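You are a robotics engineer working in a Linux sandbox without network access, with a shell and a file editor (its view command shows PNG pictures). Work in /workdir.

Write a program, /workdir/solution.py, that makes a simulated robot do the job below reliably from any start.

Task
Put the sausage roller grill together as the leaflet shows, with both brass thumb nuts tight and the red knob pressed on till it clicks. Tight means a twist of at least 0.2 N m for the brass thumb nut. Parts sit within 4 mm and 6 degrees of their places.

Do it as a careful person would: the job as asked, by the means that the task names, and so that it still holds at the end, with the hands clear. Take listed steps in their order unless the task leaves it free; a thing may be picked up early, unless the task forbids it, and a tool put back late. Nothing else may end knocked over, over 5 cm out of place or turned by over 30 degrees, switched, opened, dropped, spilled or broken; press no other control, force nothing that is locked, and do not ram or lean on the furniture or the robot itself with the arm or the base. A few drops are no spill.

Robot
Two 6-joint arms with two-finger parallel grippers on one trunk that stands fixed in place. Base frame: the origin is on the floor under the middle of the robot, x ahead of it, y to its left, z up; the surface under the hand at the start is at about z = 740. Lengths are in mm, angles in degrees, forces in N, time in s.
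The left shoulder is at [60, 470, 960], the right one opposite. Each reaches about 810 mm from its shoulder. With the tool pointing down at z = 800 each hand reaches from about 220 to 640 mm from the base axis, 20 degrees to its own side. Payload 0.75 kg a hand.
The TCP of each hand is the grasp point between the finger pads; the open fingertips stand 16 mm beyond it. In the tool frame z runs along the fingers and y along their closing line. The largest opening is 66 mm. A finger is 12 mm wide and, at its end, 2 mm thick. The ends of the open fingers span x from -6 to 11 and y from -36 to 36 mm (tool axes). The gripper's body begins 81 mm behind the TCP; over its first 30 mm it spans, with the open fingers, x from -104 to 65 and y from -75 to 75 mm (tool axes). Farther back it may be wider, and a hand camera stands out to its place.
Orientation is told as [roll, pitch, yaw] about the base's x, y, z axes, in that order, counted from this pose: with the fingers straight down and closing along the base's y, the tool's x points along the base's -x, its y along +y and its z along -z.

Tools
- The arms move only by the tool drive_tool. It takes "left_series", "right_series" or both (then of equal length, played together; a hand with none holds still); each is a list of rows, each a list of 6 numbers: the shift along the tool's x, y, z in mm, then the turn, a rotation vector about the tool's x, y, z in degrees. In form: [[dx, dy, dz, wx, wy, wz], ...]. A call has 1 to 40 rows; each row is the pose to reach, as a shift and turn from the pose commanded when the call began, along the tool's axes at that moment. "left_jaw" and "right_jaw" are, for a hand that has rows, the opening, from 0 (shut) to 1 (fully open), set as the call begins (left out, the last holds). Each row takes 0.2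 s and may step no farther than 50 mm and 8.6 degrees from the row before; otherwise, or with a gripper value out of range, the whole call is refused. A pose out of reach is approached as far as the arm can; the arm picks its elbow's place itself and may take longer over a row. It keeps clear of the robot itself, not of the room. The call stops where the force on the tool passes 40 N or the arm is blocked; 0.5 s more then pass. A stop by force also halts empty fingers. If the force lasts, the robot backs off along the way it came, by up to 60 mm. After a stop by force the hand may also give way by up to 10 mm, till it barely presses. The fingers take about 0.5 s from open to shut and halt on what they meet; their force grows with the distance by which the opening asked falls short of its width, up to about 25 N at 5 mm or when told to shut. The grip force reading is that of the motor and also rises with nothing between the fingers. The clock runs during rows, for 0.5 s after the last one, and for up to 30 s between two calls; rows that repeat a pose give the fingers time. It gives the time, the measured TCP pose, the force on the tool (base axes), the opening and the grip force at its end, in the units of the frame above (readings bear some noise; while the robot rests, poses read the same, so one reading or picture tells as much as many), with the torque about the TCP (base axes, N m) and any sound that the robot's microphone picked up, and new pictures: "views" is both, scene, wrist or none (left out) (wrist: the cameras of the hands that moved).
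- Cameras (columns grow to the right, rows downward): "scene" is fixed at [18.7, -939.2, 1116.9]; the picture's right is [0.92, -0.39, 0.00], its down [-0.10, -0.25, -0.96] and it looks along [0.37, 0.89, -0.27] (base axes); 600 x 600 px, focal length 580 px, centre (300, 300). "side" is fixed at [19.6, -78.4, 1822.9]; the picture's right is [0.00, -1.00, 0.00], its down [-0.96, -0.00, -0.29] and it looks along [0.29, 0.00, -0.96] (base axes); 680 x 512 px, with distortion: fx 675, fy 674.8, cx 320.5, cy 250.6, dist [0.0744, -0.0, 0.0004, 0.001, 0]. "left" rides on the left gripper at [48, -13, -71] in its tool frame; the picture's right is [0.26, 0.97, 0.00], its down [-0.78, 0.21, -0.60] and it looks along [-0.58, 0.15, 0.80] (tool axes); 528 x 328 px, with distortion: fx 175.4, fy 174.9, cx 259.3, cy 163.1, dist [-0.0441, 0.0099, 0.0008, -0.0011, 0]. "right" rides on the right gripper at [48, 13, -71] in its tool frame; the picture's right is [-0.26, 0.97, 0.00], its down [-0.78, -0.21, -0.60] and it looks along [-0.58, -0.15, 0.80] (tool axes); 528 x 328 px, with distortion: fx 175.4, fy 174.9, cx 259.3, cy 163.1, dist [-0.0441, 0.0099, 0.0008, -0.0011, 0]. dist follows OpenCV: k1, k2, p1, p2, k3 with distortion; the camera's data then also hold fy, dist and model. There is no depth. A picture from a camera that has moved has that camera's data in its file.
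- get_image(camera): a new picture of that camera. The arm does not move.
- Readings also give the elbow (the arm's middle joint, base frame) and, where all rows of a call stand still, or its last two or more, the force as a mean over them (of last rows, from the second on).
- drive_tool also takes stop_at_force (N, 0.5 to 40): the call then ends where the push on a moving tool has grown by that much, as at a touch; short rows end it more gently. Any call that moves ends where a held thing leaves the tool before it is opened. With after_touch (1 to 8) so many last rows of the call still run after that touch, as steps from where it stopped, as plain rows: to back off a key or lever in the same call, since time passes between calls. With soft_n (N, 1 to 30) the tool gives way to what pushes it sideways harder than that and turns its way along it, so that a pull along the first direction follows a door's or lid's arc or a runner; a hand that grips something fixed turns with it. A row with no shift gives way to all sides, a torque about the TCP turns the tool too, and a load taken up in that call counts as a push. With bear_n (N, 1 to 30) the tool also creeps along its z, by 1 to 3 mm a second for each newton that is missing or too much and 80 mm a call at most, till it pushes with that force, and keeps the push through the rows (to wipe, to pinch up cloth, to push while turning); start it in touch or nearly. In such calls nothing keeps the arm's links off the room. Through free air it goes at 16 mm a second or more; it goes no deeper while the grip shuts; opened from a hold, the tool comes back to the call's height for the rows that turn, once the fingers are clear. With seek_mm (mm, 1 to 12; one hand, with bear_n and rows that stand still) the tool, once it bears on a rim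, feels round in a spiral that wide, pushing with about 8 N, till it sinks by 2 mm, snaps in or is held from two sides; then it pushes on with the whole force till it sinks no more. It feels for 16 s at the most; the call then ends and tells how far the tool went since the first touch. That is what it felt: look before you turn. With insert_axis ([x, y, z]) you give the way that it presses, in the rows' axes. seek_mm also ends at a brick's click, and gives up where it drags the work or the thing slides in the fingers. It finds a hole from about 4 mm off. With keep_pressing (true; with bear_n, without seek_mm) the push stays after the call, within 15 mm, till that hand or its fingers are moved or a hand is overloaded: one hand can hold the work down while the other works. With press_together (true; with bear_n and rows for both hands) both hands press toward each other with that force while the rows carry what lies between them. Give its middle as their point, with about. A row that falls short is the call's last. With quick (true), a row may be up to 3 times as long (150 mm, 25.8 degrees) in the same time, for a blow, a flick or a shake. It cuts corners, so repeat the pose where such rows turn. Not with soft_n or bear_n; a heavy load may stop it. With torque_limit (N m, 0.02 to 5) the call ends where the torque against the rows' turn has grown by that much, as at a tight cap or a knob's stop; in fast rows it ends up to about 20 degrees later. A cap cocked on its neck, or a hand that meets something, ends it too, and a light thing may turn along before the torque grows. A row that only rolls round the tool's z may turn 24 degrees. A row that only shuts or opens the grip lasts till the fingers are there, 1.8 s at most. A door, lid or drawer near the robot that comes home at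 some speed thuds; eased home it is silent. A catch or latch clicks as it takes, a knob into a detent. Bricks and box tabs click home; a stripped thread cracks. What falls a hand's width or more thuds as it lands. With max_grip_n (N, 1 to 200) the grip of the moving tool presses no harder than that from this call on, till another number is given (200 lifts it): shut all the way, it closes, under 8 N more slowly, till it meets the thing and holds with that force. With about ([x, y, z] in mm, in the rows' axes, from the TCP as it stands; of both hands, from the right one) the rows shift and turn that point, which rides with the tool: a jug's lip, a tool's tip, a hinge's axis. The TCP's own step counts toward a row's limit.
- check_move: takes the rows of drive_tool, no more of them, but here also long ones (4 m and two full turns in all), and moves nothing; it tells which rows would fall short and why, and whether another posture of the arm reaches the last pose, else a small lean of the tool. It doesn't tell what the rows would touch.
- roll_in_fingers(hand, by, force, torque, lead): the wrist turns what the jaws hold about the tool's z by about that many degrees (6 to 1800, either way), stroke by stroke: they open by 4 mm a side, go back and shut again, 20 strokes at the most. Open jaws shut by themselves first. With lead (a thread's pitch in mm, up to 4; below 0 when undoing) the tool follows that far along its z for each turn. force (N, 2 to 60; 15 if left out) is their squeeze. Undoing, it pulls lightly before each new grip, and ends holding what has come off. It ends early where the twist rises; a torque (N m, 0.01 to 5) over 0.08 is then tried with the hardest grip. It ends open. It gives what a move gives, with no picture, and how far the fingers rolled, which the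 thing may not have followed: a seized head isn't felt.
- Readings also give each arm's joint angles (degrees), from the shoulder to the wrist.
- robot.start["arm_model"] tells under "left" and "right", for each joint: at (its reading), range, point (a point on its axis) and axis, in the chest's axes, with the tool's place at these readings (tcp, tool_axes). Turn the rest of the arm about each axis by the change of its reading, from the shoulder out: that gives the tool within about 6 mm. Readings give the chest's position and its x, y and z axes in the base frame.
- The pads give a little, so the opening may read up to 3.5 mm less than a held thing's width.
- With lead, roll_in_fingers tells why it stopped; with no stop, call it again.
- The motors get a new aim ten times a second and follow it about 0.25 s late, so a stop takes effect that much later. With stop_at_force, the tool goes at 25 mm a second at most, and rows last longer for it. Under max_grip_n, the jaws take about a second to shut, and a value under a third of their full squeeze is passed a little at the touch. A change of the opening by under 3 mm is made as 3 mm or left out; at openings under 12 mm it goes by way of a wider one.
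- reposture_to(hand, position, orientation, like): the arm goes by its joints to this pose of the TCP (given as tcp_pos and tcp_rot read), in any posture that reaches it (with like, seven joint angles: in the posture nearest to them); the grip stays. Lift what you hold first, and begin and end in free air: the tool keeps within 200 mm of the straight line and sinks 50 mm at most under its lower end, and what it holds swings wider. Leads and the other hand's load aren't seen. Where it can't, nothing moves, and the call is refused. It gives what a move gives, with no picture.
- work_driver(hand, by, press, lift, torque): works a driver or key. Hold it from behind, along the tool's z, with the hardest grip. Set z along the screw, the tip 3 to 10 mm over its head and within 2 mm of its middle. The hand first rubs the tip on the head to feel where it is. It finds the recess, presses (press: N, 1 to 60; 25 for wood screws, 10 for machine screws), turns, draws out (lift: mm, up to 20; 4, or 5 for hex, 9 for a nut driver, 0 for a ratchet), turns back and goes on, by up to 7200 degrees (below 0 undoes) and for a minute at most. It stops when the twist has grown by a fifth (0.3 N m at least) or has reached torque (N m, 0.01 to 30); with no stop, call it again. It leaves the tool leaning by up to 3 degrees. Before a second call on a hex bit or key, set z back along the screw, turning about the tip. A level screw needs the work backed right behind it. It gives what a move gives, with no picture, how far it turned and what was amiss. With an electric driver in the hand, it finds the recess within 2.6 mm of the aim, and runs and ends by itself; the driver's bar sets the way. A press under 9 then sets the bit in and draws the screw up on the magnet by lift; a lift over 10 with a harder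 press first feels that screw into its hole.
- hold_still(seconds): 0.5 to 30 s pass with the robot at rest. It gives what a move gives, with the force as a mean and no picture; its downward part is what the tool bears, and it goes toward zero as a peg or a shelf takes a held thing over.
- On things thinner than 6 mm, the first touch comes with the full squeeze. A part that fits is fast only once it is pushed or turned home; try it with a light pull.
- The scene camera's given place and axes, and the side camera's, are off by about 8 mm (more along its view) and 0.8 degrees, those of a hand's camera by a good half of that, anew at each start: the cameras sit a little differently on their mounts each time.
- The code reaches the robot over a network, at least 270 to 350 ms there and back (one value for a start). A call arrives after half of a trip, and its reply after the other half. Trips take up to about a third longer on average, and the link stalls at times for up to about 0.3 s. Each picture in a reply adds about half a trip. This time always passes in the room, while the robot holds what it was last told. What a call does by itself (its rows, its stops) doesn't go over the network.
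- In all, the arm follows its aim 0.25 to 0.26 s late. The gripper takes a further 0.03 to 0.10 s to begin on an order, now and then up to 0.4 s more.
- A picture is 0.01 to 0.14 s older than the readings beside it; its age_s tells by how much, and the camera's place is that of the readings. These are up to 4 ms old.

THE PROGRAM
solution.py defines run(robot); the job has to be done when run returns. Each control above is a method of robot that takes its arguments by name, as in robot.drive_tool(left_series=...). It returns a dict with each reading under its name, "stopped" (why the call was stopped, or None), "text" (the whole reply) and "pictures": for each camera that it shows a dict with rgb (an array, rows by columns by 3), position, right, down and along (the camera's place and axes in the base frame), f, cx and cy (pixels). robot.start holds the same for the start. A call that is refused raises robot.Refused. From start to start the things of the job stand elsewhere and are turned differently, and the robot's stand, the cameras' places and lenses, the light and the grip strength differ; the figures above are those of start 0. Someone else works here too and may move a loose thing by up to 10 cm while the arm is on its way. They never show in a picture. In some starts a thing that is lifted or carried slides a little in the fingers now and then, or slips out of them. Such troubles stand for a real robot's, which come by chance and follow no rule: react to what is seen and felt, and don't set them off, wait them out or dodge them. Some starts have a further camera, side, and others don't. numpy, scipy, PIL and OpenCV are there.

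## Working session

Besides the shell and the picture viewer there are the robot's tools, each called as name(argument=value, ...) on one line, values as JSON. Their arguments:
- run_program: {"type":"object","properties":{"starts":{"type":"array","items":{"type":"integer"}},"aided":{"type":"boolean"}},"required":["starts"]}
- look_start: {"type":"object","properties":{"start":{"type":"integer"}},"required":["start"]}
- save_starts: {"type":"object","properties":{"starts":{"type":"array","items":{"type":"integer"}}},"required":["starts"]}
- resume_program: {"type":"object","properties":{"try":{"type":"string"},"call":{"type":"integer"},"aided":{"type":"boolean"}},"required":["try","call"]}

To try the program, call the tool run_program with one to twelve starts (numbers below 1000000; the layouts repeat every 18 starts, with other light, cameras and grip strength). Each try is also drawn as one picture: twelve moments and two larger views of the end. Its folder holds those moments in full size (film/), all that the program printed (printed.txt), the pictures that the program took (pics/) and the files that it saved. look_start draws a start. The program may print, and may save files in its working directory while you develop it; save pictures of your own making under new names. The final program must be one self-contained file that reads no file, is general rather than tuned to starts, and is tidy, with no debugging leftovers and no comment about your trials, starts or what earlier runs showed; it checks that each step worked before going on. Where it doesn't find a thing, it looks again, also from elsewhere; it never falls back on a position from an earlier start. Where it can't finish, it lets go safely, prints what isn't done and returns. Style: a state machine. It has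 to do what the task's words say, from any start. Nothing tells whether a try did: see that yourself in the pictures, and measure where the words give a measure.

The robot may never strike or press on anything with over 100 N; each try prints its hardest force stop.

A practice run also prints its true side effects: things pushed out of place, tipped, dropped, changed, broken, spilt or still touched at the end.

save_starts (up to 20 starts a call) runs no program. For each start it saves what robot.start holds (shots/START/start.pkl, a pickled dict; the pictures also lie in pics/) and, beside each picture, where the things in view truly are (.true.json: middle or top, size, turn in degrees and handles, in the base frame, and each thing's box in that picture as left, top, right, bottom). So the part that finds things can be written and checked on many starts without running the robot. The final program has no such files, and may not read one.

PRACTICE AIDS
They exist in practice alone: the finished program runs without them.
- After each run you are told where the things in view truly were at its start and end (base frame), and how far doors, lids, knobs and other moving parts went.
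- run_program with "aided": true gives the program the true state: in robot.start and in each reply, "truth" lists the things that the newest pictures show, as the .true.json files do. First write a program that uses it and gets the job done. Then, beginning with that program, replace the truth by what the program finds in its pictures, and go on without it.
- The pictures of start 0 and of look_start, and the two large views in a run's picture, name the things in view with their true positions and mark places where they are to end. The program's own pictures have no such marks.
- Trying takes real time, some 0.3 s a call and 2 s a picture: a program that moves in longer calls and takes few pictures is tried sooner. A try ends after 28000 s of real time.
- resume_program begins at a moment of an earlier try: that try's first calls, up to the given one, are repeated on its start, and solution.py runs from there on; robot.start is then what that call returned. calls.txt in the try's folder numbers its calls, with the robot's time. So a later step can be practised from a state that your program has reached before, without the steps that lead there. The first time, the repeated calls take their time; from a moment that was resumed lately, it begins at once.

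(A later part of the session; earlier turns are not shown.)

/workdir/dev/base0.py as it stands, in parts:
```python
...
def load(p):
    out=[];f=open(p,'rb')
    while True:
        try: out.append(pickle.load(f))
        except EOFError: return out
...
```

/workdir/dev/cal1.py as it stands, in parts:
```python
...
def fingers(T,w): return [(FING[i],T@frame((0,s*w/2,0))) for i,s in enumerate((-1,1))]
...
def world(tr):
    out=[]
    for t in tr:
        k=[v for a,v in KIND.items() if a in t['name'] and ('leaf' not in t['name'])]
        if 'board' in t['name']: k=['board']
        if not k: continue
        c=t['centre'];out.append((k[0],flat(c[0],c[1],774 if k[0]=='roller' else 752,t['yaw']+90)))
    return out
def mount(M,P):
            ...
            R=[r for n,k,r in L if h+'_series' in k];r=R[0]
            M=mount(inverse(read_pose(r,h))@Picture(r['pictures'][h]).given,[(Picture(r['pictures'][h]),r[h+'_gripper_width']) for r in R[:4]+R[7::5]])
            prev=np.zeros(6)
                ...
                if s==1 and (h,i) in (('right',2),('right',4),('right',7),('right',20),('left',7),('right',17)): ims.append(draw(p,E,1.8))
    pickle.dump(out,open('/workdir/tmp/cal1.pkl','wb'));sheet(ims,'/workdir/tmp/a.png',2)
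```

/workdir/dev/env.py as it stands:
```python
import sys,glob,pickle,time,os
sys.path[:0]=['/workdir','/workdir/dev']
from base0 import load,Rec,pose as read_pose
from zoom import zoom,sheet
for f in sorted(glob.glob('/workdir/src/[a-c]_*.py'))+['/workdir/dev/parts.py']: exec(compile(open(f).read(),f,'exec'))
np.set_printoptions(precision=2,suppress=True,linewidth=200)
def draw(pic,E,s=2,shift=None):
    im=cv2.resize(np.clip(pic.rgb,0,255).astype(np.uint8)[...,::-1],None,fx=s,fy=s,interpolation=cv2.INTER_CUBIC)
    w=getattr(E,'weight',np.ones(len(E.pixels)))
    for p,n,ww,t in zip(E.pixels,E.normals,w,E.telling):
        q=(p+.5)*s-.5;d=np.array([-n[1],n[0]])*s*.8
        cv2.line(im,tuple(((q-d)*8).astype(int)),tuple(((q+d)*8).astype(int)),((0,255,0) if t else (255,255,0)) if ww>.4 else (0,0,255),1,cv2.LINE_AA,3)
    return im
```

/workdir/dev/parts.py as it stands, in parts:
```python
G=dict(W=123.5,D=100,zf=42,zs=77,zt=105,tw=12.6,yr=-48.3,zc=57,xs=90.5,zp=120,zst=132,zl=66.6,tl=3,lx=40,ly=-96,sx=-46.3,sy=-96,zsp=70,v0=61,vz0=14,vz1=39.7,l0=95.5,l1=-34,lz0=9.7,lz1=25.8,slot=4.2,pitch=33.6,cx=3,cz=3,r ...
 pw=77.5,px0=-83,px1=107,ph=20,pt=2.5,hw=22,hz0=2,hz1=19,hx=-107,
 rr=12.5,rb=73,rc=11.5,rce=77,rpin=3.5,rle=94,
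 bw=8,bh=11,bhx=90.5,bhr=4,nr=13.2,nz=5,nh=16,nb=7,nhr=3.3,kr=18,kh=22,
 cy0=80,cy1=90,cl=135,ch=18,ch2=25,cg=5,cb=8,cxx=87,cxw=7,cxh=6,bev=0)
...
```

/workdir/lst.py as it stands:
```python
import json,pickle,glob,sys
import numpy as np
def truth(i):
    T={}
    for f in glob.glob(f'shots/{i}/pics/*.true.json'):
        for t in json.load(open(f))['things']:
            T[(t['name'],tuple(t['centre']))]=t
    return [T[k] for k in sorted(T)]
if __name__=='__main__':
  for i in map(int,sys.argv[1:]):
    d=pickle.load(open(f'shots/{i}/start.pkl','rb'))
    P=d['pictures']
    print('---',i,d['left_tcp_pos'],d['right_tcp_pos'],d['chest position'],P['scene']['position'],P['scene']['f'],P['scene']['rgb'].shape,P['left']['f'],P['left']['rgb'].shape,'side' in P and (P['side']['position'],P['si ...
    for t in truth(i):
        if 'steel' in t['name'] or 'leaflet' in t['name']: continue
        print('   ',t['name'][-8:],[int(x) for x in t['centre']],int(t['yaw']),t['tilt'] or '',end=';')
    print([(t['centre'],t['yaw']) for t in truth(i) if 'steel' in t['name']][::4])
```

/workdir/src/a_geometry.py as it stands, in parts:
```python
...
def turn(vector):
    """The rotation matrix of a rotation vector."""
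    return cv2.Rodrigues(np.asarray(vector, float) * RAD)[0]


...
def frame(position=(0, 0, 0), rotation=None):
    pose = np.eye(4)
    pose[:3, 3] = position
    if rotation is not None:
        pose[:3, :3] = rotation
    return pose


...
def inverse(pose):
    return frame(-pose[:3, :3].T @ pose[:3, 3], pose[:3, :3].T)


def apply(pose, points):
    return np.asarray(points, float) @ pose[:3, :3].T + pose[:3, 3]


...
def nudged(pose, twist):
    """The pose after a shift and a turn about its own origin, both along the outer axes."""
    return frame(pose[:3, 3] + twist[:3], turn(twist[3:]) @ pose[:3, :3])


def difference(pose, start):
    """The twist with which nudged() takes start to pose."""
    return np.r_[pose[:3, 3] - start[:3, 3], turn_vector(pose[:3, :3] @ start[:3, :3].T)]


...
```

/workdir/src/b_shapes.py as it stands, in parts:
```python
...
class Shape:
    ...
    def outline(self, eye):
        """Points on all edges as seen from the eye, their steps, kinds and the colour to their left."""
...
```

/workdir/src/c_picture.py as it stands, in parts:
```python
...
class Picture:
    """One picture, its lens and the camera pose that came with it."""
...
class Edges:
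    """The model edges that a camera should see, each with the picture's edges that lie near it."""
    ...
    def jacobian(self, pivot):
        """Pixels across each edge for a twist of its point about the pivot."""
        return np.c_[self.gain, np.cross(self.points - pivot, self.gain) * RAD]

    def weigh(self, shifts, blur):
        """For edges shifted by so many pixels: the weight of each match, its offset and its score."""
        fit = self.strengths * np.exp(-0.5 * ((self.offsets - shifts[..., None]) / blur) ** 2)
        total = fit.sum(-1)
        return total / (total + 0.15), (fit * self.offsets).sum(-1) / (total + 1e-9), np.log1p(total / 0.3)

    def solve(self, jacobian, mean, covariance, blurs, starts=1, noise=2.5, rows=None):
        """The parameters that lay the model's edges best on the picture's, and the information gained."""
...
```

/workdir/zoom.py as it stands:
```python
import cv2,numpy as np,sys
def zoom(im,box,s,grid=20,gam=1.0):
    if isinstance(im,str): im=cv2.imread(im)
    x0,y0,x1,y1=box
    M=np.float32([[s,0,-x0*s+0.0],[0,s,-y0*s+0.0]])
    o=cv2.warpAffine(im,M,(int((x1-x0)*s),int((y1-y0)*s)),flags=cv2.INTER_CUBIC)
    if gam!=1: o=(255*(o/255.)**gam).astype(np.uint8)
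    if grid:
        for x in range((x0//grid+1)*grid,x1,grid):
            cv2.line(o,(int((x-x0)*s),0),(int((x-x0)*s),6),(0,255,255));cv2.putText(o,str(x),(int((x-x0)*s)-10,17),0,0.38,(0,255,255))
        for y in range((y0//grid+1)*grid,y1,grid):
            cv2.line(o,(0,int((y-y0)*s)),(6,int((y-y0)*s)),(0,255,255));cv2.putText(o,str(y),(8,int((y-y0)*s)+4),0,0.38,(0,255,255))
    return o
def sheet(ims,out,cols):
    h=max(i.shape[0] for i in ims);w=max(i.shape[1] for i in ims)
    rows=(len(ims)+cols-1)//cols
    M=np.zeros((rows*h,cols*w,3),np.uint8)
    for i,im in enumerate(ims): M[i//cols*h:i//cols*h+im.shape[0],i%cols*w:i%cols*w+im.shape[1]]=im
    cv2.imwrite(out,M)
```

View /workdir/tmp/a.png

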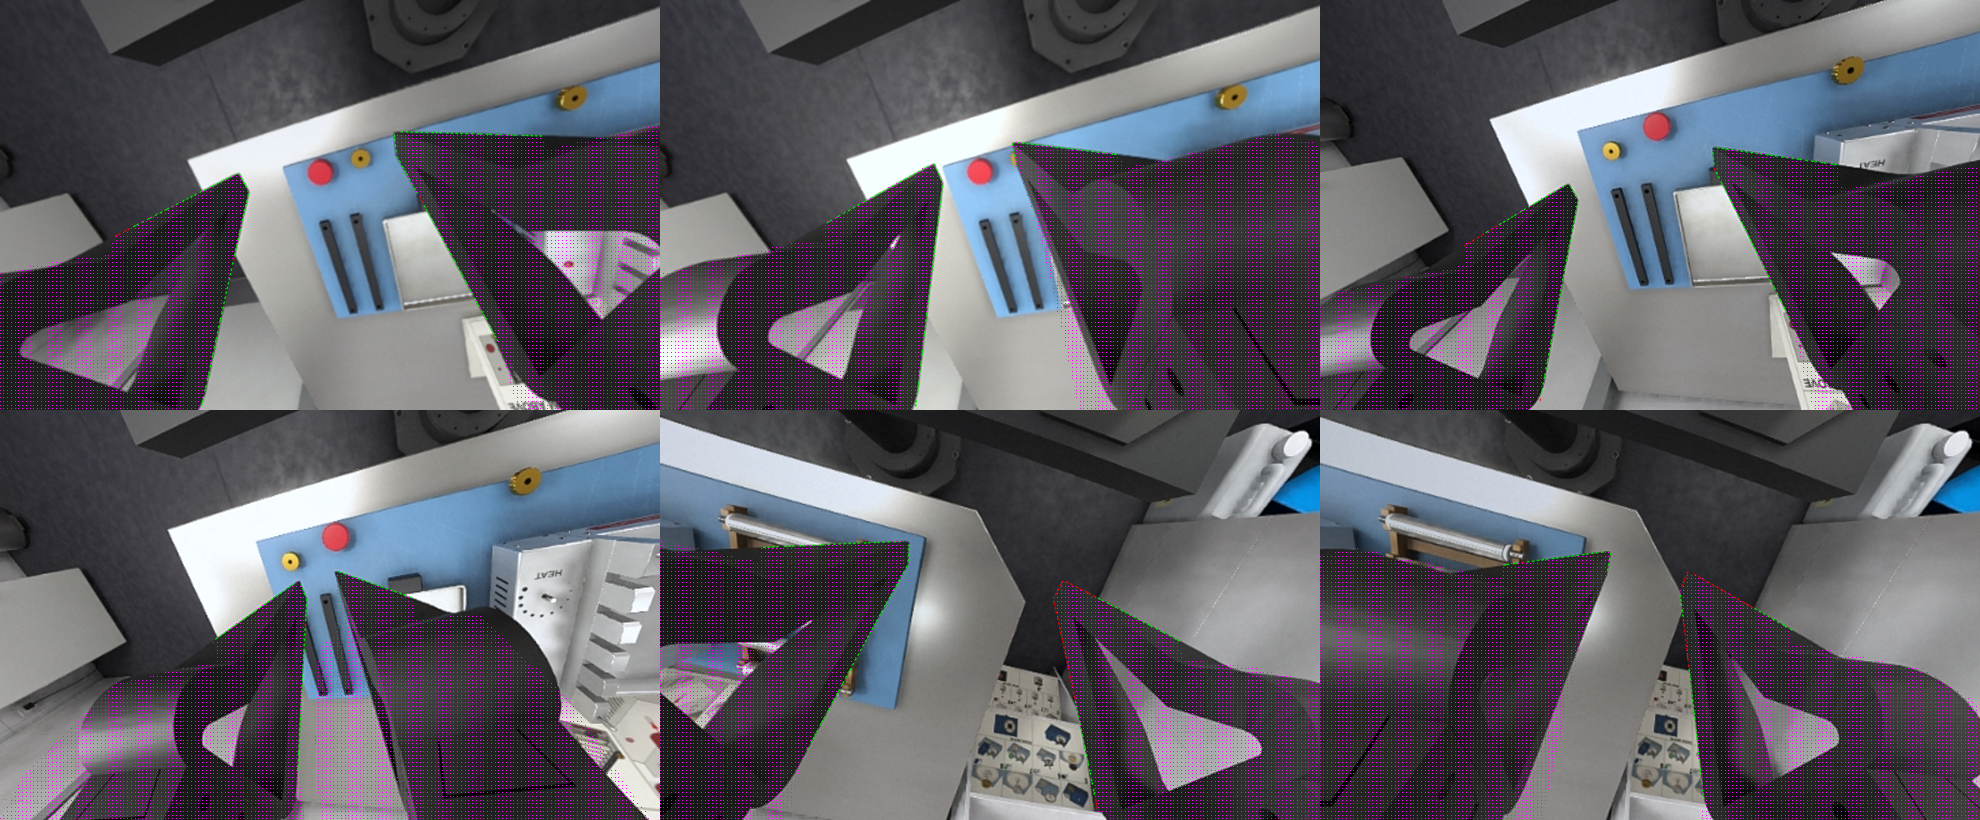

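```bash
cd /workdir; sed -i "s#f'shots/#f'/workdir/shots/#" lst.py; cd dev; time python3 cal1.py
```

```text
1 right 0 [ 330. -400.  994.] [ 1.18 -6.66  4.95 -1.21 -0.89 -1.75] 0.69 508 0.1
1 right 1 [ 399. -303. 1014.] [-0.74 -0.67 -0.12 -2.08 -1.69 -2.14] 0.65 647 0.13
1 right 2 [ 420. -150. 1012.] [-1.48  3.5  -0.91 -2.04 -1.7  -2.7 ] 0.62 1038 0.18
1 right 3 [377. -49. 985.] [-3.27  2.2   0.14 -0.15 -2.18 -2.6 ] 0.58 1304 0.22
1 right 4 [380. -49. 945.] [-3.57  2.95 -0.22 -0.29 -2.44 -2.46] 0.59 1258 0.21
1 right 5 [380. -48. 986.] [-2.94  1.93 -0.13 -0.15 -2.19 -2.69] 0.59 1321 0.24
1 right 6 [379. -50. 984.] [-4.52  0.9  -1.89 -0.12 -2.68 -2.41] 0.52 1166 0.2
1 right 7 [379. -50. 984.] [-3.32  0.03 -2.03  0.38 -2.34 -2.57] 0.58 1138 0.17
1 right 8 [379. -50. 984.] [-3.58  0.6  -2.09  0.28 -2.32 -2.67] 0.61 831 0.14
1 right 9 [379. -50. 984.] [-3.29  1.94  0.07 -0.24 -2.27 -2.69] 0.58 1301 0.21
1 right 10 [380. -50. 986.] [-3.6   1.81 -2.   -0.38 -2.33 -2.47] 0.56 830 0.14
1 right 11 [ 378. -152.  944.] [-2.96  0.21 -1.08 -0.35 -2.47 -2.08] 0.54 808 0.13
1 right 12 [ 378. -152.  945.] [-0.94  3.1   0.11 -0.64 -2.02 -2.11] 0.58 1069 0.19
1 right 13 [ 477. -152.  952.] [-1.12  3.52 -1.93 -1.36 -1.93 -2.5 ] 0.57 1007 0.17
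1 right 14 [478. -51. 938.] [-4.45  1.37 -0.23  0.66 -1.35 -2.01] 0.57 1037 0.17
1 right 15 [377.  38. 938.] [-4.91  3.04  1.8   0.86 -0.66 -1.82] 0.58 1233 0.21
1 right 16 [ 380. -100.  944.] [-5.97 -1.59 -5.2  -0.58  0.09 -1.31] 0.61 795 0.14
1 right 17 [ 378. -251.  948.] [-0.72  2.02  1.44 -1.07 -1.98 -1.78] 0.51 974 0.16
1 right 18 [ 397. -300.  859.] [ 0.02  0.37 -1.7  -0.57 -0.81 -1.42] 0.51 883 0.16
1 right 19 [ 397. -301.  857.] [-0.65  3.93  0.74 -1.56 -1.74 -1.09] 0.54 567 0.11
1 right 20 [ 398. -301.  819.] [-0.1   4.58  2.6  -1.   -1.22 -1.2 ] 0.57 564 0.11
1 right 21 [ 393. -305.  847.] [ 0.33  3.41  2.47 -1.02 -1.35 -1.39] 0.6 547 0.11
1 right 22 [ 396. -420.  821.] [ 0.67  0.77  2.68 -1.16 -0.82 -1.11] 0.67 502 0.09
1 right 23 [ 496. -419.  824.] [-0.1   2.49  0.95 -2.27 -1.17 -1.23] 0.66 555 0.09
1 right 24 [ 329. -402.  842.] [ 0.43 -2.28  4.7  -1.51 -0.16 -1.1 ] 0.68 392 0.08
1 right 25 [ 328. -402.  845.] [-1.49  7.15  4.86  0.28 -0.23 -0.85] 0.67 492 0.09
1 right 26 [ 327. -399.  995.] [ 2.54  1.91  3.17 -2.15 -0.72 -2.1 ] 0.69 604 0.11
1 left 0 [299. 420. 996.] [-3.08 -4.17  1.3  -1.06 -1.3   1.48] 0.72 303 0.08
1 left 1 [ 398.  301. 1013.] [-1.   -3.21  0.7  -1.41 -0.78  1.16] 0.65 757 0.13
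1 left 2 [395. 152. 994.] [-2.52 -4.09 -0.73 -1.22 -0.15  0.98] 0.62 1190 0.18
1 left 3 [376.  49. 994.] [-3.95 -4.34 -1.03 -1.3  -0.25  0.77] 0.65 1238 0.19
1 left 4 [378.  49. 991.] [-3.61 -3.02 -1.22 -1.69  0.04  0.87] 0.58 1236 0.17
1 left 5 [378.  51. 944.] [ 1.97  1.72  0.19 -1.55  0.    2.49] 0.54 854 0.13
1 left 6 [416. 218. 952.] [-2.71 -1.77 -0.9  -2.27 -0.52  1.29] 0.6 1485 0.22
1 left 7 [419. 216. 848.] [-0.3  -2.1   0.84 -1.29  0.18  1.82] 0.53 1525 0.22
1 left 8 [514. 218. 843.] [-1.78 -0.84 -0.38 -1.39 -0.26  1.39] 0.55 1203 0.2
1 left 9 [417. 216. 836.] [ 0.4  -0.63  1.1  -1.34  0.5   1.91] 0.63 648 0.12
1 left 10 [415. 218. 884.] [-0.26 -3.52  0.16 -0.84 -0.13  1.63] 0.62 1047 0.16
6 right 0 [ 330. -400.  994.] [ 0.51 -2.11  3.57 -1.37  1.68  2.41] 0.72 569 0.11
6 right 3 [379. -51. 982.] [ 3.19 -6.53  1.24 -2.13  0.17  1.77] 0.56 1485 0.21
6 right 6 [379. -52. 989.] [ 1.75 -7.97 -0.33 -2.   -0.36  2.08] 0.53 1172 0.19
6 right 9 [380. -51. 990.] [ 2.74 -6.54  1.12 -2.18  0.02  1.67] 0.56 1487 0.23
6 right 12 [ 379. -150.  944.] [ 3.05 -3.46 -1.58 -2.79  0.5   2.21] 0.53 1107 0.17
6 right 15 [375.  39. 937.] [ 2.96 -6.26 -3.17 -2.21 -0.87  2.03] 0.57 1267 0.21
6 right 18 [ 398. -299.  859.] [ 2.06 -3.66 -0.23 -1.95  2.32  2.87] 0.59 860 0.16
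6 right 21 [ 393. -303.  846.] [ 1.7  -2.49  3.83 -1.58  1.62  2.8 ] 0.5 635 0.13
6 right 24 [ 329. -402.  843.] [ 2.02 -2.98  6.99 -0.07  2.62  2.76] 0.67 450 0.08
6 left 0 [299. 420. 995.] [-1.52  1.11  1.8  -0.54  0.29  1.01] 0.68 476 0.1
6 left 3 [377.  52. 991.] [-0.29 -0.02  0.74  0.34  0.55  0.87] 0.62 1339 0.2
6 left 6 [417. 216. 951.] [-1.29  1.16  0.39 -0.72  0.6   1.05] 0.62 1458 0.21
6 left 9 [416. 216. 837.] [ 2.3   1.98  0.95 -0.08  1.88  1.45] 0.6 857 0.15
real	0m33.105s
user	0m51.287s
sys	0m0.666s
```

View /workdir/tmp/a.png

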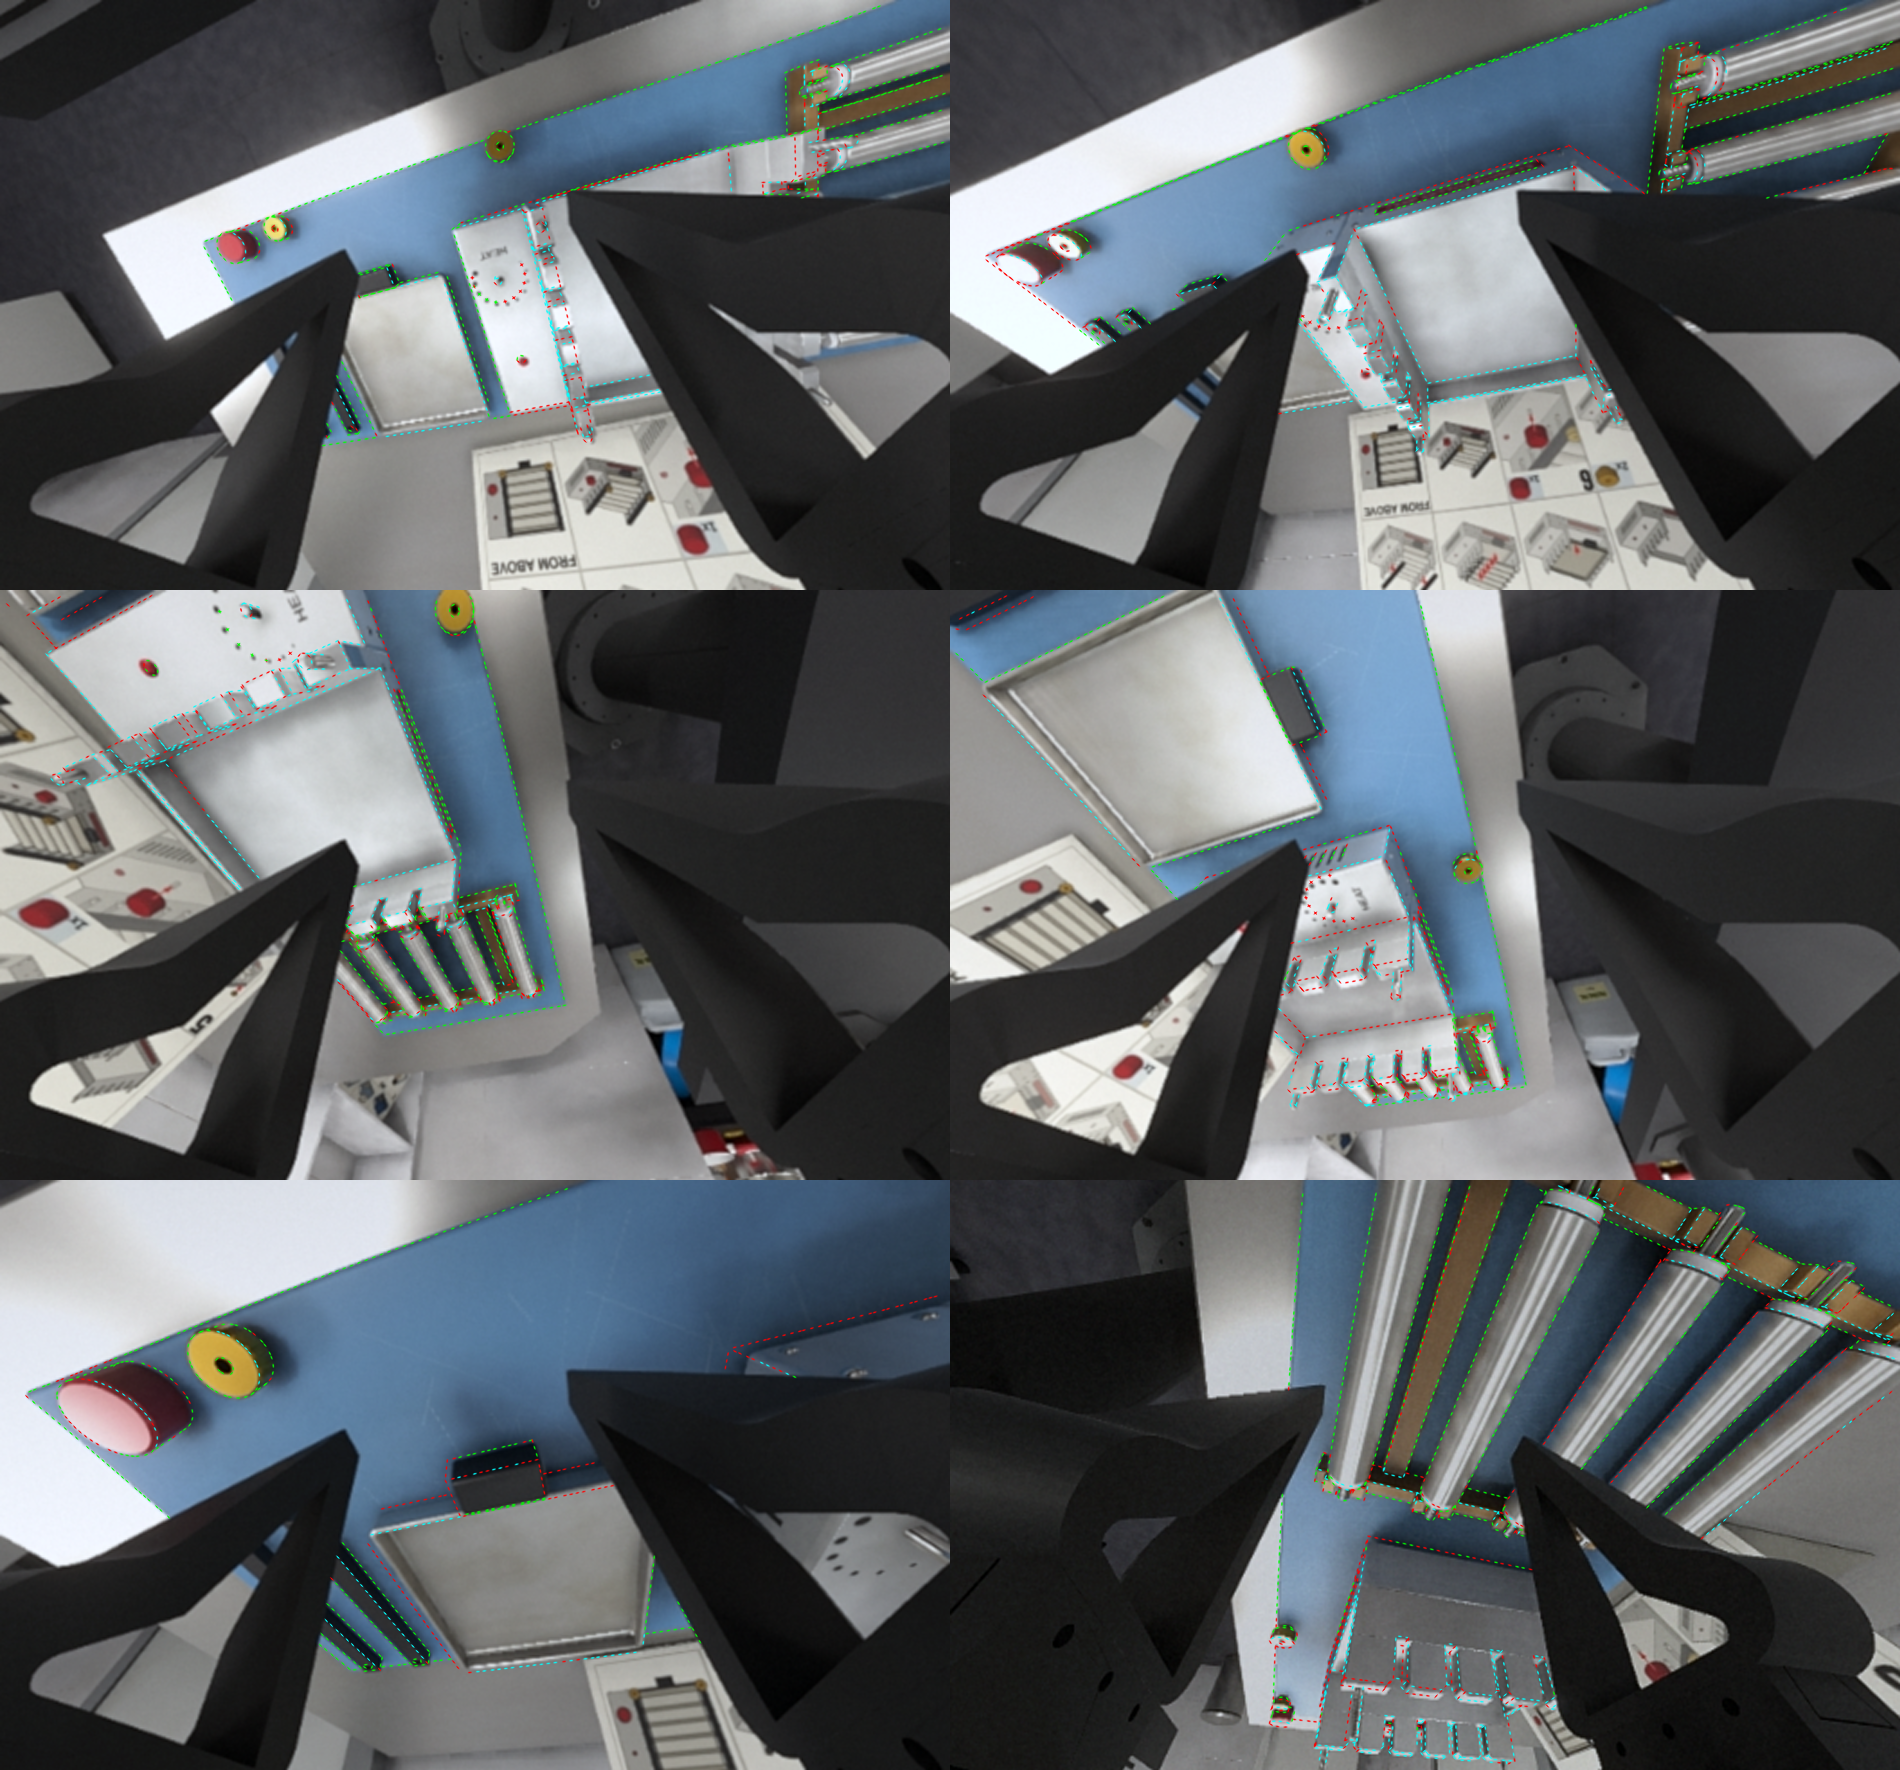

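```bash
cd /workdir/dev; cat > cal2.py <<'E'
from cal1 import *
import json
D=pickle.load(open('/workdir/tmp/cal1.pkl','rb'))
L=load('/workdir/runs/004_start5/log.pkl');R=[r for n,k,r in L if 'right_series' in k][:9];r=R[0]
M=mount(inverse(read_pose(r,'right'))@Picture(r['pictures']['right']).given,[(Picture(r['pictures']['right']),r['right_gripper_width']) for r in R]);W=world(truth(5))
SH={k:b(G) for k,b in BUILD.items()}
for i,r in enumerate(R):
    p=Picture(r['pictures']['right']);T=read_pose(r,'right')
    for reach,sg,st in ((30,1,150),(10,.3,30),(4,.2,1)):
        E=Edges(p,T@M,[(SH[k],P) for k,P in W]+fingers(T,66),reach,range(len(W)))
        T=nudged(T,E.solve(-E.jacobian(T[:3,3]),np.zeros(6),np.diag(np.r_[8,8,8,3,3,3]**2*sg**2),np.geomspace(reach/4,.8,10),starts=st)[0])
    D.append(dict(s=5,h='right',i=i,r=r,M=M,T=T,W=W))
if os.path.exists('G.json'): G.update(json.load(open('G.json')))
use={'body':'W D zf zs zt tw yr zc xs zp zst zl tl lx ly sx sy zsp v0 vz0 vz1 l0 l1 lz0 lz1 slot pitch cx cz rs rp rsp rd a0 rl','pan':'pw px0 px1 ph hw hz0 hz1 hx','roller':'rr rb rc rce rpin rle','bar':'bw bh bhx bhr','nut':'nr nz nh nhr','knob':'kr kh','cradle':'cy0 cy1 cl ch ch2 cg cb cxx cxw cxh'}
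names=[(k,n) for k in use for n in use[k].split()];nG=len(names);G0=dict(G)
runs=sorted({d['s'] for d in D});Ws={s:[d['W'] for d in D if d['s']==s][0] for s in runs};W0={s:list(Ws[s]) for s in runs}
for d in D: d['W']=Ws[d['s']];d['p']=Picture(d['r']['pictures'][d['h']])
nO=14*3;cams=[(s,h) for s in runs for h in ('right','left')];n=nG+nO*len(runs)+3*len(cams);lens=np.zeros((len(cams),3))
for it,(reach,bl) in enumerate(((6,2),(5,1.5),(4,1.2),(3,1),(3,.8),(3,.7),(3,.7))):
    SH={k:b(G) for k,b in BUILD.items()};SP=[BUILD[k](dict(G,**{nm:G[nm]+1e-4})) for k,nm in names]
    Hs=np.zeros((n,n));b=np.zeros(n);res=[];back=[]
    for d in D:
        p,T,W=d['p'],d['T'],d['W'];C=T@d['M'];E=Edges(p,C,[(SH[k],P) for k,P in W]+fingers(T,d['r'][d['h']+'_gripper_width']),reach,range(len(W)),spacing=3)
        Jc=-E.jacobian(T[:3,3]);J=np.zeros((len(Jc),nG+nO+3))
        for o,(k,P) in enumerate(W):
            m=E.owner==o
            if not m.any(): continue
            if k!='board': J[m,nG+3*o:nG+3*o+3]=E.jacobian(P[:3,3])[m][:,[0,1,5]]
            eye=apply(inverse(P),C[:3,3]);base=SH[k].outline(eye)[0]
            for j,(kk,nm) in enumerate(names):
                if kk==k:
                    q=SP[j].outline(eye)[0]
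                    if len(q)==len(base): J[m,j]=((((q-base)[E.number[m]])@P[:3,:3].T)*1e4*E.gain[m]).sum(1)
        J[:,-3]=((E.pixels-p.centre)/175*E.normals).sum(1);J[:,-2:]=E.normals
        x,_=E.solve(Jc,np.zeros(6),np.diag(np.r_[3,3,3,1,1,1]**2.),[bl]*3)
        wt,off,_=E.weigh(Jc@x,bl);wt=wt*np.where(E.telling,1,.7);res+=list(off[wt>.5])
        A=np.linalg.inv((Jc.T*wt)@Jc+np.eye(6)*.01);B=(Jc.T*wt)@J;bc=Jc.T@(wt*off)
        ri=runs.index(d['s']);ci=cams.index((d['s'],d['h']));idx=np.r_[:nG,nG+nO*ri:nG+nO*ri+nO,n-3*len(cams)+3*ci+np.arange(3)]
        Hs[np.ix_(idx,idx)]+=(J.T*wt)@J-B.T@A@B;b[idx]+=J.T@(wt*off)-B.T@A@bc;back.append((A,B,bc,idx));d['E']=E
    cur=np.r_[[G[nm]-G0[nm] for k,nm in names],np.concatenate([np.r_[np.concatenate([difference(P,Q)[[0,1,5]] for (k,P),(_,Q) in zip(Ws[s],W0[s])]),np.zeros(nO-3*len(Ws[s]))] for s in runs]),lens.ravel()]
    pr=1/np.r_[[1]*nG,[.1,.1,.1]*(14*len(runs)),[.2,.2,.2]*len(cams)]**2
    x=np.linalg.solve(Hs+np.diag(pr),b-pr*cur)
    for j,(k,nm) in enumerate(names): G[nm]+=x[j]
    for ri,s in enumerate(runs):
        for o,(k,P) in enumerate(Ws[s]):
            e=x[nG+nO*ri+3*o:][:3];Ws[s][o]=(k,nudged(P,np.r_[e[:2],0,0,0,e[2]]))
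    dl=x[n-3*len(cams):].reshape(-1,3);lens+=dl
    for d,(A,B,bc,idx) in zip(D,back):
        d['T']=nudged(d['T'],A@(bc-B@x[idx]));e=dl[cams.index((d['s'],d['h']))];d['p'].focal+=e[0];d['p'].centre+=e[1:]
    print(it,np.std(res),len(res))
print({nm:round(float(G[nm]),1) for k,nm in names});print(lens.T)
print([(k,np.mean([difference(Ws[s][o][1],W0[s][o][1])[[0,1,5]] for s in runs[:1]],0).round(1).tolist()) for o,(k,P) in enumerate(Ws[1])])
json.dump(G,open('G.json','w'))
sheet([draw(d['p'],d['E'],1.8) for d in D if (d['s'],d['h'],d['i']) in ((5,'right',4),(5,'right',7),(23,'right',20),(23,'left',7))],'/workdir/tmp/a.png',2)
for d in D: d['q']=d['E'].weight.sum();del d['p'],d['E']
pickle.dump(D,open('/workdir/tmp/cal2.pkl','wb'))
E
export OMP_NUM_THREADS=1 OPENBLAS_NUM_THREADS=1; time python3 cal2.py
```

```text
0 0.9131011068149546 169327
1 0.6513301051380198 165715
2 0.560876262637169 161349
3 0.5027658094893128 156484
4 0.4557803434946299 149688
5 0.4237038201075045 144840
6 0.41813150825506207 144450
{'W': 123.4, 'D': 100.1, 'zf': 46.2, 'zs': 79.9, 'zt': 107.9, 'tw': 11.7, 'yr': -46.6, 'zc': 60.4, 'xs': 90.2, 'zp': 122.1, 'zst': 131.3, 'zl': 69.1, 'tl': 5.6, 'lx': 41.0, 'ly': -95.6, 'sx': -45.3, 'sy': -94.9, 'zsp': 73.6, 'v0': 60.1, 'vz0': 14.0, 'vz1': 39.7, 'l0': 97.8, 'l1': -34.1, 'lz0': 9.1, 'lz1': 27.3, 'slot': 4.7, 'pitch': 33.0, 'cx': 2.8, 'cz': 3.3, 'rs': 2.8, 'rp': 2.7, 'rsp': 2.7, 'rd': 24.3, 'a0': 27.6, 'rl': 4.3, 'pw': 77.7, 'px0': -83.1, 'px1': 105.3, 'ph': 15.2, 'hw': 21.3, 'hz0': 2.1, 'hz1': 18.4, 'hx': -106.7, 'rr': 12.3, 'rb': 74.1, 'rc': 10.5, 'rce': 78.3, 'rpin': 3.5, 'rle': 94.0, 'bw': 7.6, 'bh': 10.5, 'bhx': 90.3, 'bhr': 3.7, 'nr': 12.8, 'nz': 7.1, 'nh': 16.2, 'nhr': 2.6, 'kr': 17.4, 'kh': 21.2, 'cy0': 80.4, 'cy1': 90.5, 'cl': 135.3, 'ch': 17.2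, 'ch2': 24.1, 'cg': 3.5, 'cb': 9.4, 'cxx': 87.2, 'cxw': 8.0, 'cxh': 4.6}
[[-0.72 -0.31 -0.26  0.   -0.45 -0.45 -0.58 -0.8  -0.64 -0.5 ]
 [-0.34  0.02 -0.09  0.   -0.37  0.14 -0.04  0.04 -0.21  0.13]
 [-0.03  0.07 -0.22  0.   -0.55 -0.07 -0.52 -0.01 -0.66 -0.25]]
[('bar', [-0.0, -0.4, 0.1]), ('bar', [-0.1, -0.2, 0.1]), ('board', [0.0, 0.0, 0.0]), ('nut', [-0.3, -0.1, -0.0]), ('nut', [-0.3, -0.1, 0.0]), ('pan', [-0.0, -0.1, 0.0]), ('knob', [-0.3, -0.3, 0.0]), ('cradle', [-0.1, 0.4, -0.1]), ('body', [0.1, 0.3, -0.0]), ('roller', [0.3, 0.1, -0.0]), ('roller', [-0.4, 0.0, -0.1]), ('roller', [0.3, 0.0, -0.0]), ('roller', [0.1, -0.1, -0.0]), ('roller', [0.0, -0.0, -0.1])]
real	1m25.366s
user	1m23.201s
sys	0m1.727s
```

View /workdir/tmp/a.png

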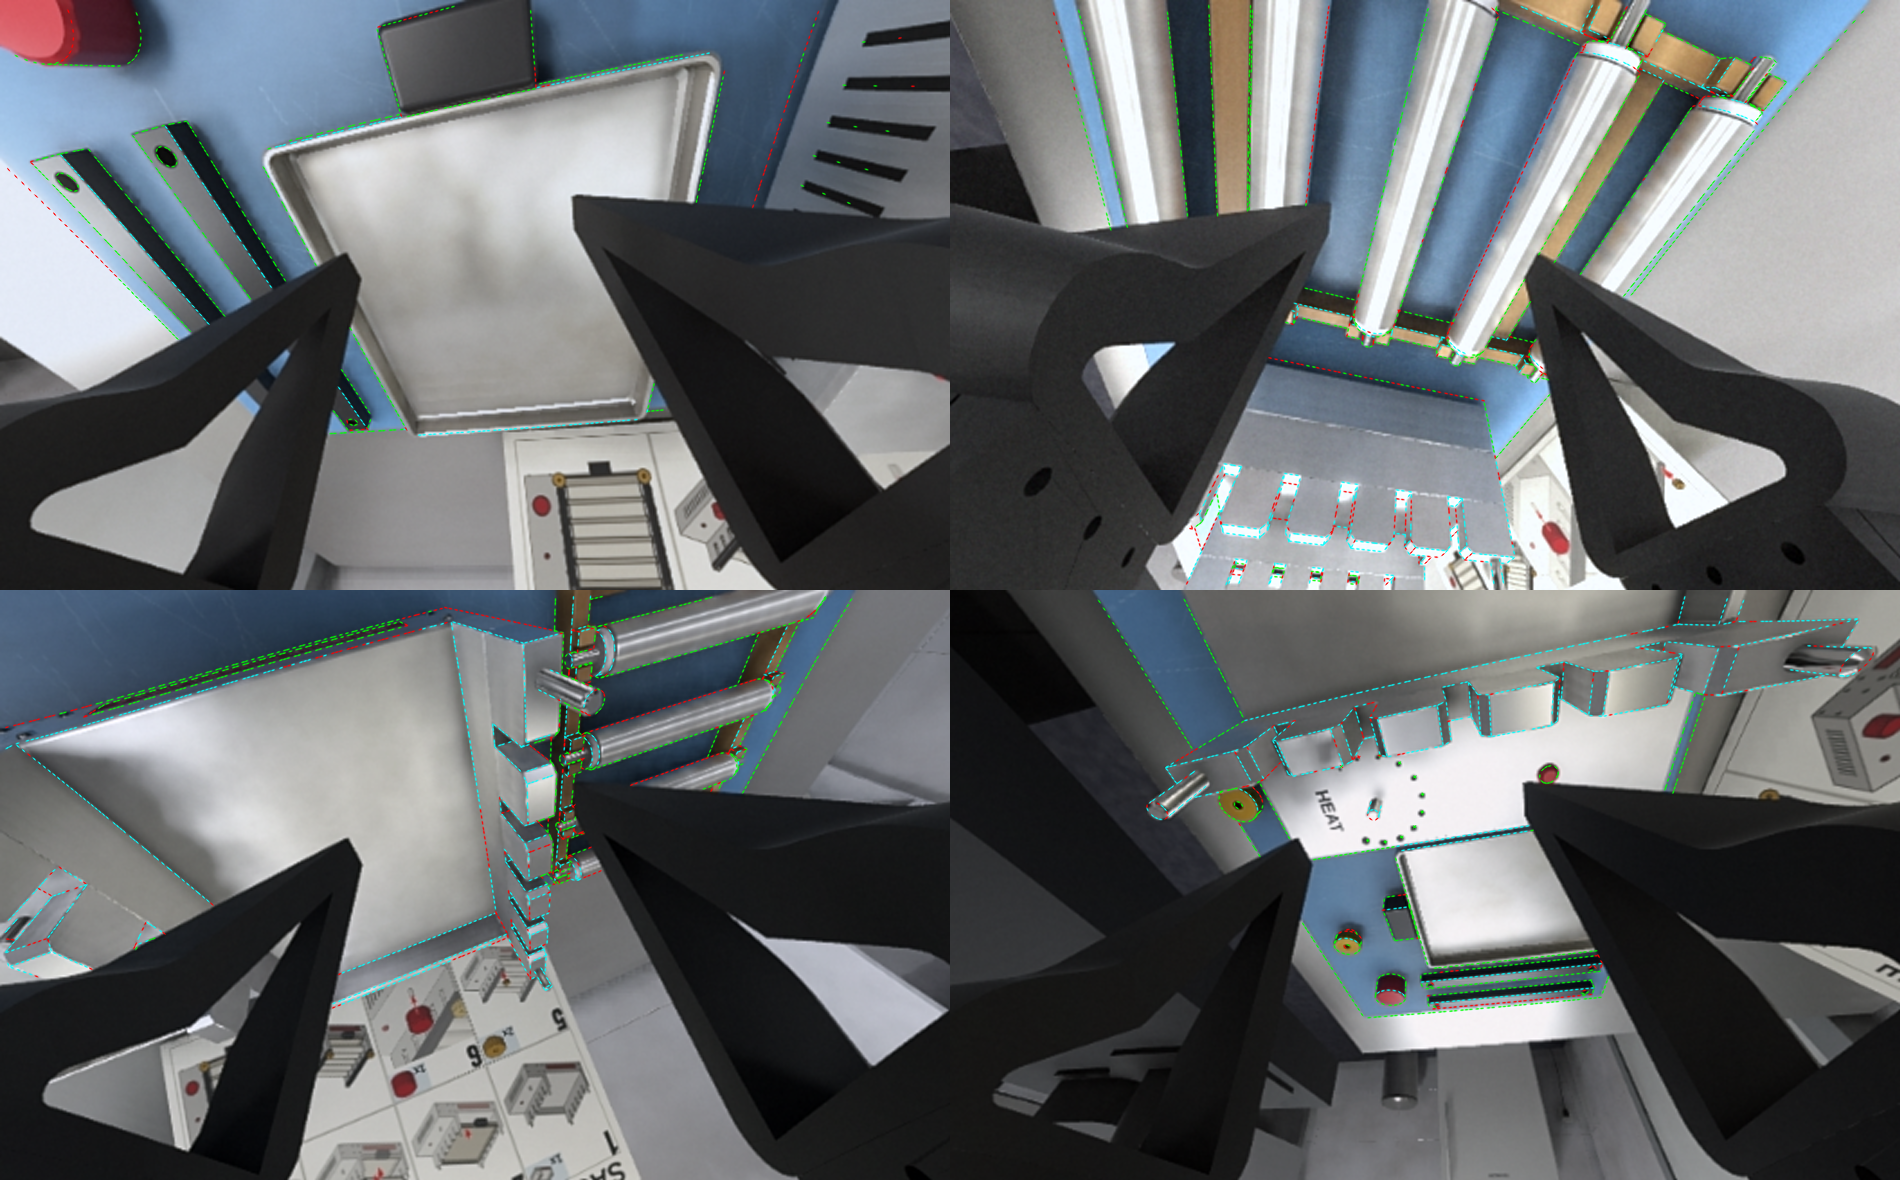

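```bash
cd /workdir
cd dev; cat > kin.py <<'E'
from env import *
def chain(h,q):
    s=1 if h=='left' else -1
    q=np.asarray(q,float);q=q[[0,1,3,4,5,6]] if len(q)==7 else q
    T=frame((60,470*s,960));P=[];A=[]
    for axis,a,link in zip((-s*Z,Y,Y,-X,Y,-X),q,((0,0,0),(60,0,299.9),(300,0,0),(0,0,0),(199.7,0,0),(0,0,0))):
        P.append(T[:3,3].copy());A.append(T[:3,:3]@axis);T=T@frame(rotation=turn(axis*a))@frame(link)
    return np.array(P),np.array(A),T@frame(rotation=np.c_[-Z,Y,X])
if __name__=='__main__':
    D=pickle.load(open('/workdir/tmp/cal2.pkl','rb'))
    for d in D[:40:3]:
        h=d['h'];q=d['r'][h+'_joint angles'];P,A,T=chain(h,q);print(h,q,difference(T,read_pose(d['r'],h)))
    r=pickle.load(open('/workdir/shots/0/start.pkl','rb'))
    for h in('left','right'):
        m=r['arm_model'][h];P,A,T=chain(h,m['at']);print(P-[0,0,960],A,T)
E
python3 kin.py | head -60
```

```text
right [12.3, -2.9, 0.0, 107.7, 3.0, 91.4, 12.1] [-486.14 -127.6    33.65    0.87   90.8    18.62]
right [52.8, 39.2, 0.0, 45.1, 0.5, 97.8, 52.2] [-275.65 -369.15 -121.61    0.25  102.87   77.24]
right [52.8, 39.2, 0.0, 45.4, 0.0, 97.4, 8.0] [-279.78 -368.87 -121.12  -63.46   64.5    12.1 ]
right [52.8, 39.0, 0.0, 45.6, -0.1, 97.3, 52.6] [-280.98 -368.51 -120.94    1.3   103.31   77.66]
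right [45.0, 21.7, 0.0, 82.2, 0.0, 78.2, 44.9] [-392.55 -392.45  -12.24    1.68   99.71   66.6 ]
right [57.5, 33.2, 0.0, 68.9, 1.8, 50.8, 56.5] [-326.96 -532.18 -143.83  -27.34   60.34  118.29]
right [26.9, 15.1, 0.0, 110.5, -0.1, 54.9, -63.0] [-549.52 -278.05  132.53 -107.2    -0.25  -94.02]
right [26.4, 16.6, 0.0, 111.3, 0.0, 54.3, 26.1] [-548.36 -272.31  154.6     0.92   93.24   39.26]
right [10.9, 17.2, 0.0, 116.4, 4.6, 72.1, 8.4] [-502.47 -127.92  255.27    0.34   90.63   16.36]
left [9.8, -9.6, 0.0, 114.6, 2.4, 90.7, 9.4] [-497.6    85.61   34.02   15.24   88.67   -0.01]
left [53.0, 38.4, 0.0, 44.9, 0.0, 98.0, 52.7] [-275.18  365.77 -129.16   71.83   54.23    0.09]
left [35.3, 18.0, 0.0, 86.6, -0.1, 76.6, -54.8] [-458.16  324.62  -11.15   52.05   73.5    -0.06]
left [35.5, 27.7, 0.0, 95.0, 0.1, 59.0, 124.7] [-494.88  352.49  114.71   52.14   73.33    0.04]
right [22.6, 16.5, 0.0, 79.2, 7.7, 103.6, 23.1] [-394.16 -220.68  -16.28    0.36   92.1    34.55]
[[ 60.   470.     0.  ]
 [ 60.   470.     0.  ]
 [125.07 391.18 288.26]
 [127.57 388.15 -11.72]
 [127.57 388.15 -11.72]
 [  0.53 542.21  -9.03]] [[ 0.    0.   -1.  ]
 [ 0.77  0.64  0.  ]
 [ 0.77  0.64  0.  ]
 [-0.01  0.01  1.  ]
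 [ 0.77  0.64  0.  ]
 [ 0.64 -0.77 -0.01]] [[ -0.59   0.5   -0.64   0.53]
 [ -0.5    0.4    0.77 542.21]
 [  0.64   0.77   0.01 950.97]
 [  0.     0.     0.     1.  ]]
[[  60.   -470.      0.  ]
 [  60.   -470.      0.  ]
 [ 140.07 -369.62  277.58]
 [ 142.06 -367.13  -22.4 ]
 [ 142.06 -367.13  -22.4 ]
 [  17.93 -523.53  -19.37]] [[ 0.    0.    1.  ]
 [-0.78  0.62  0.  ]
 [-0.78  0.62  0.  ]
 [-0.01 -0.01  1.  ]
 [-0.78  0.62 -0.  ]
 [ 0.62  0.78 -0.02]] [[   0.62   -0.48   -0.62   17.93]
 [  -0.48    0.4    -0.78 -523.53]
 [   0.63    0.78    0.02  940.63]
 [   0.      0.      0.      1.  ]]
```

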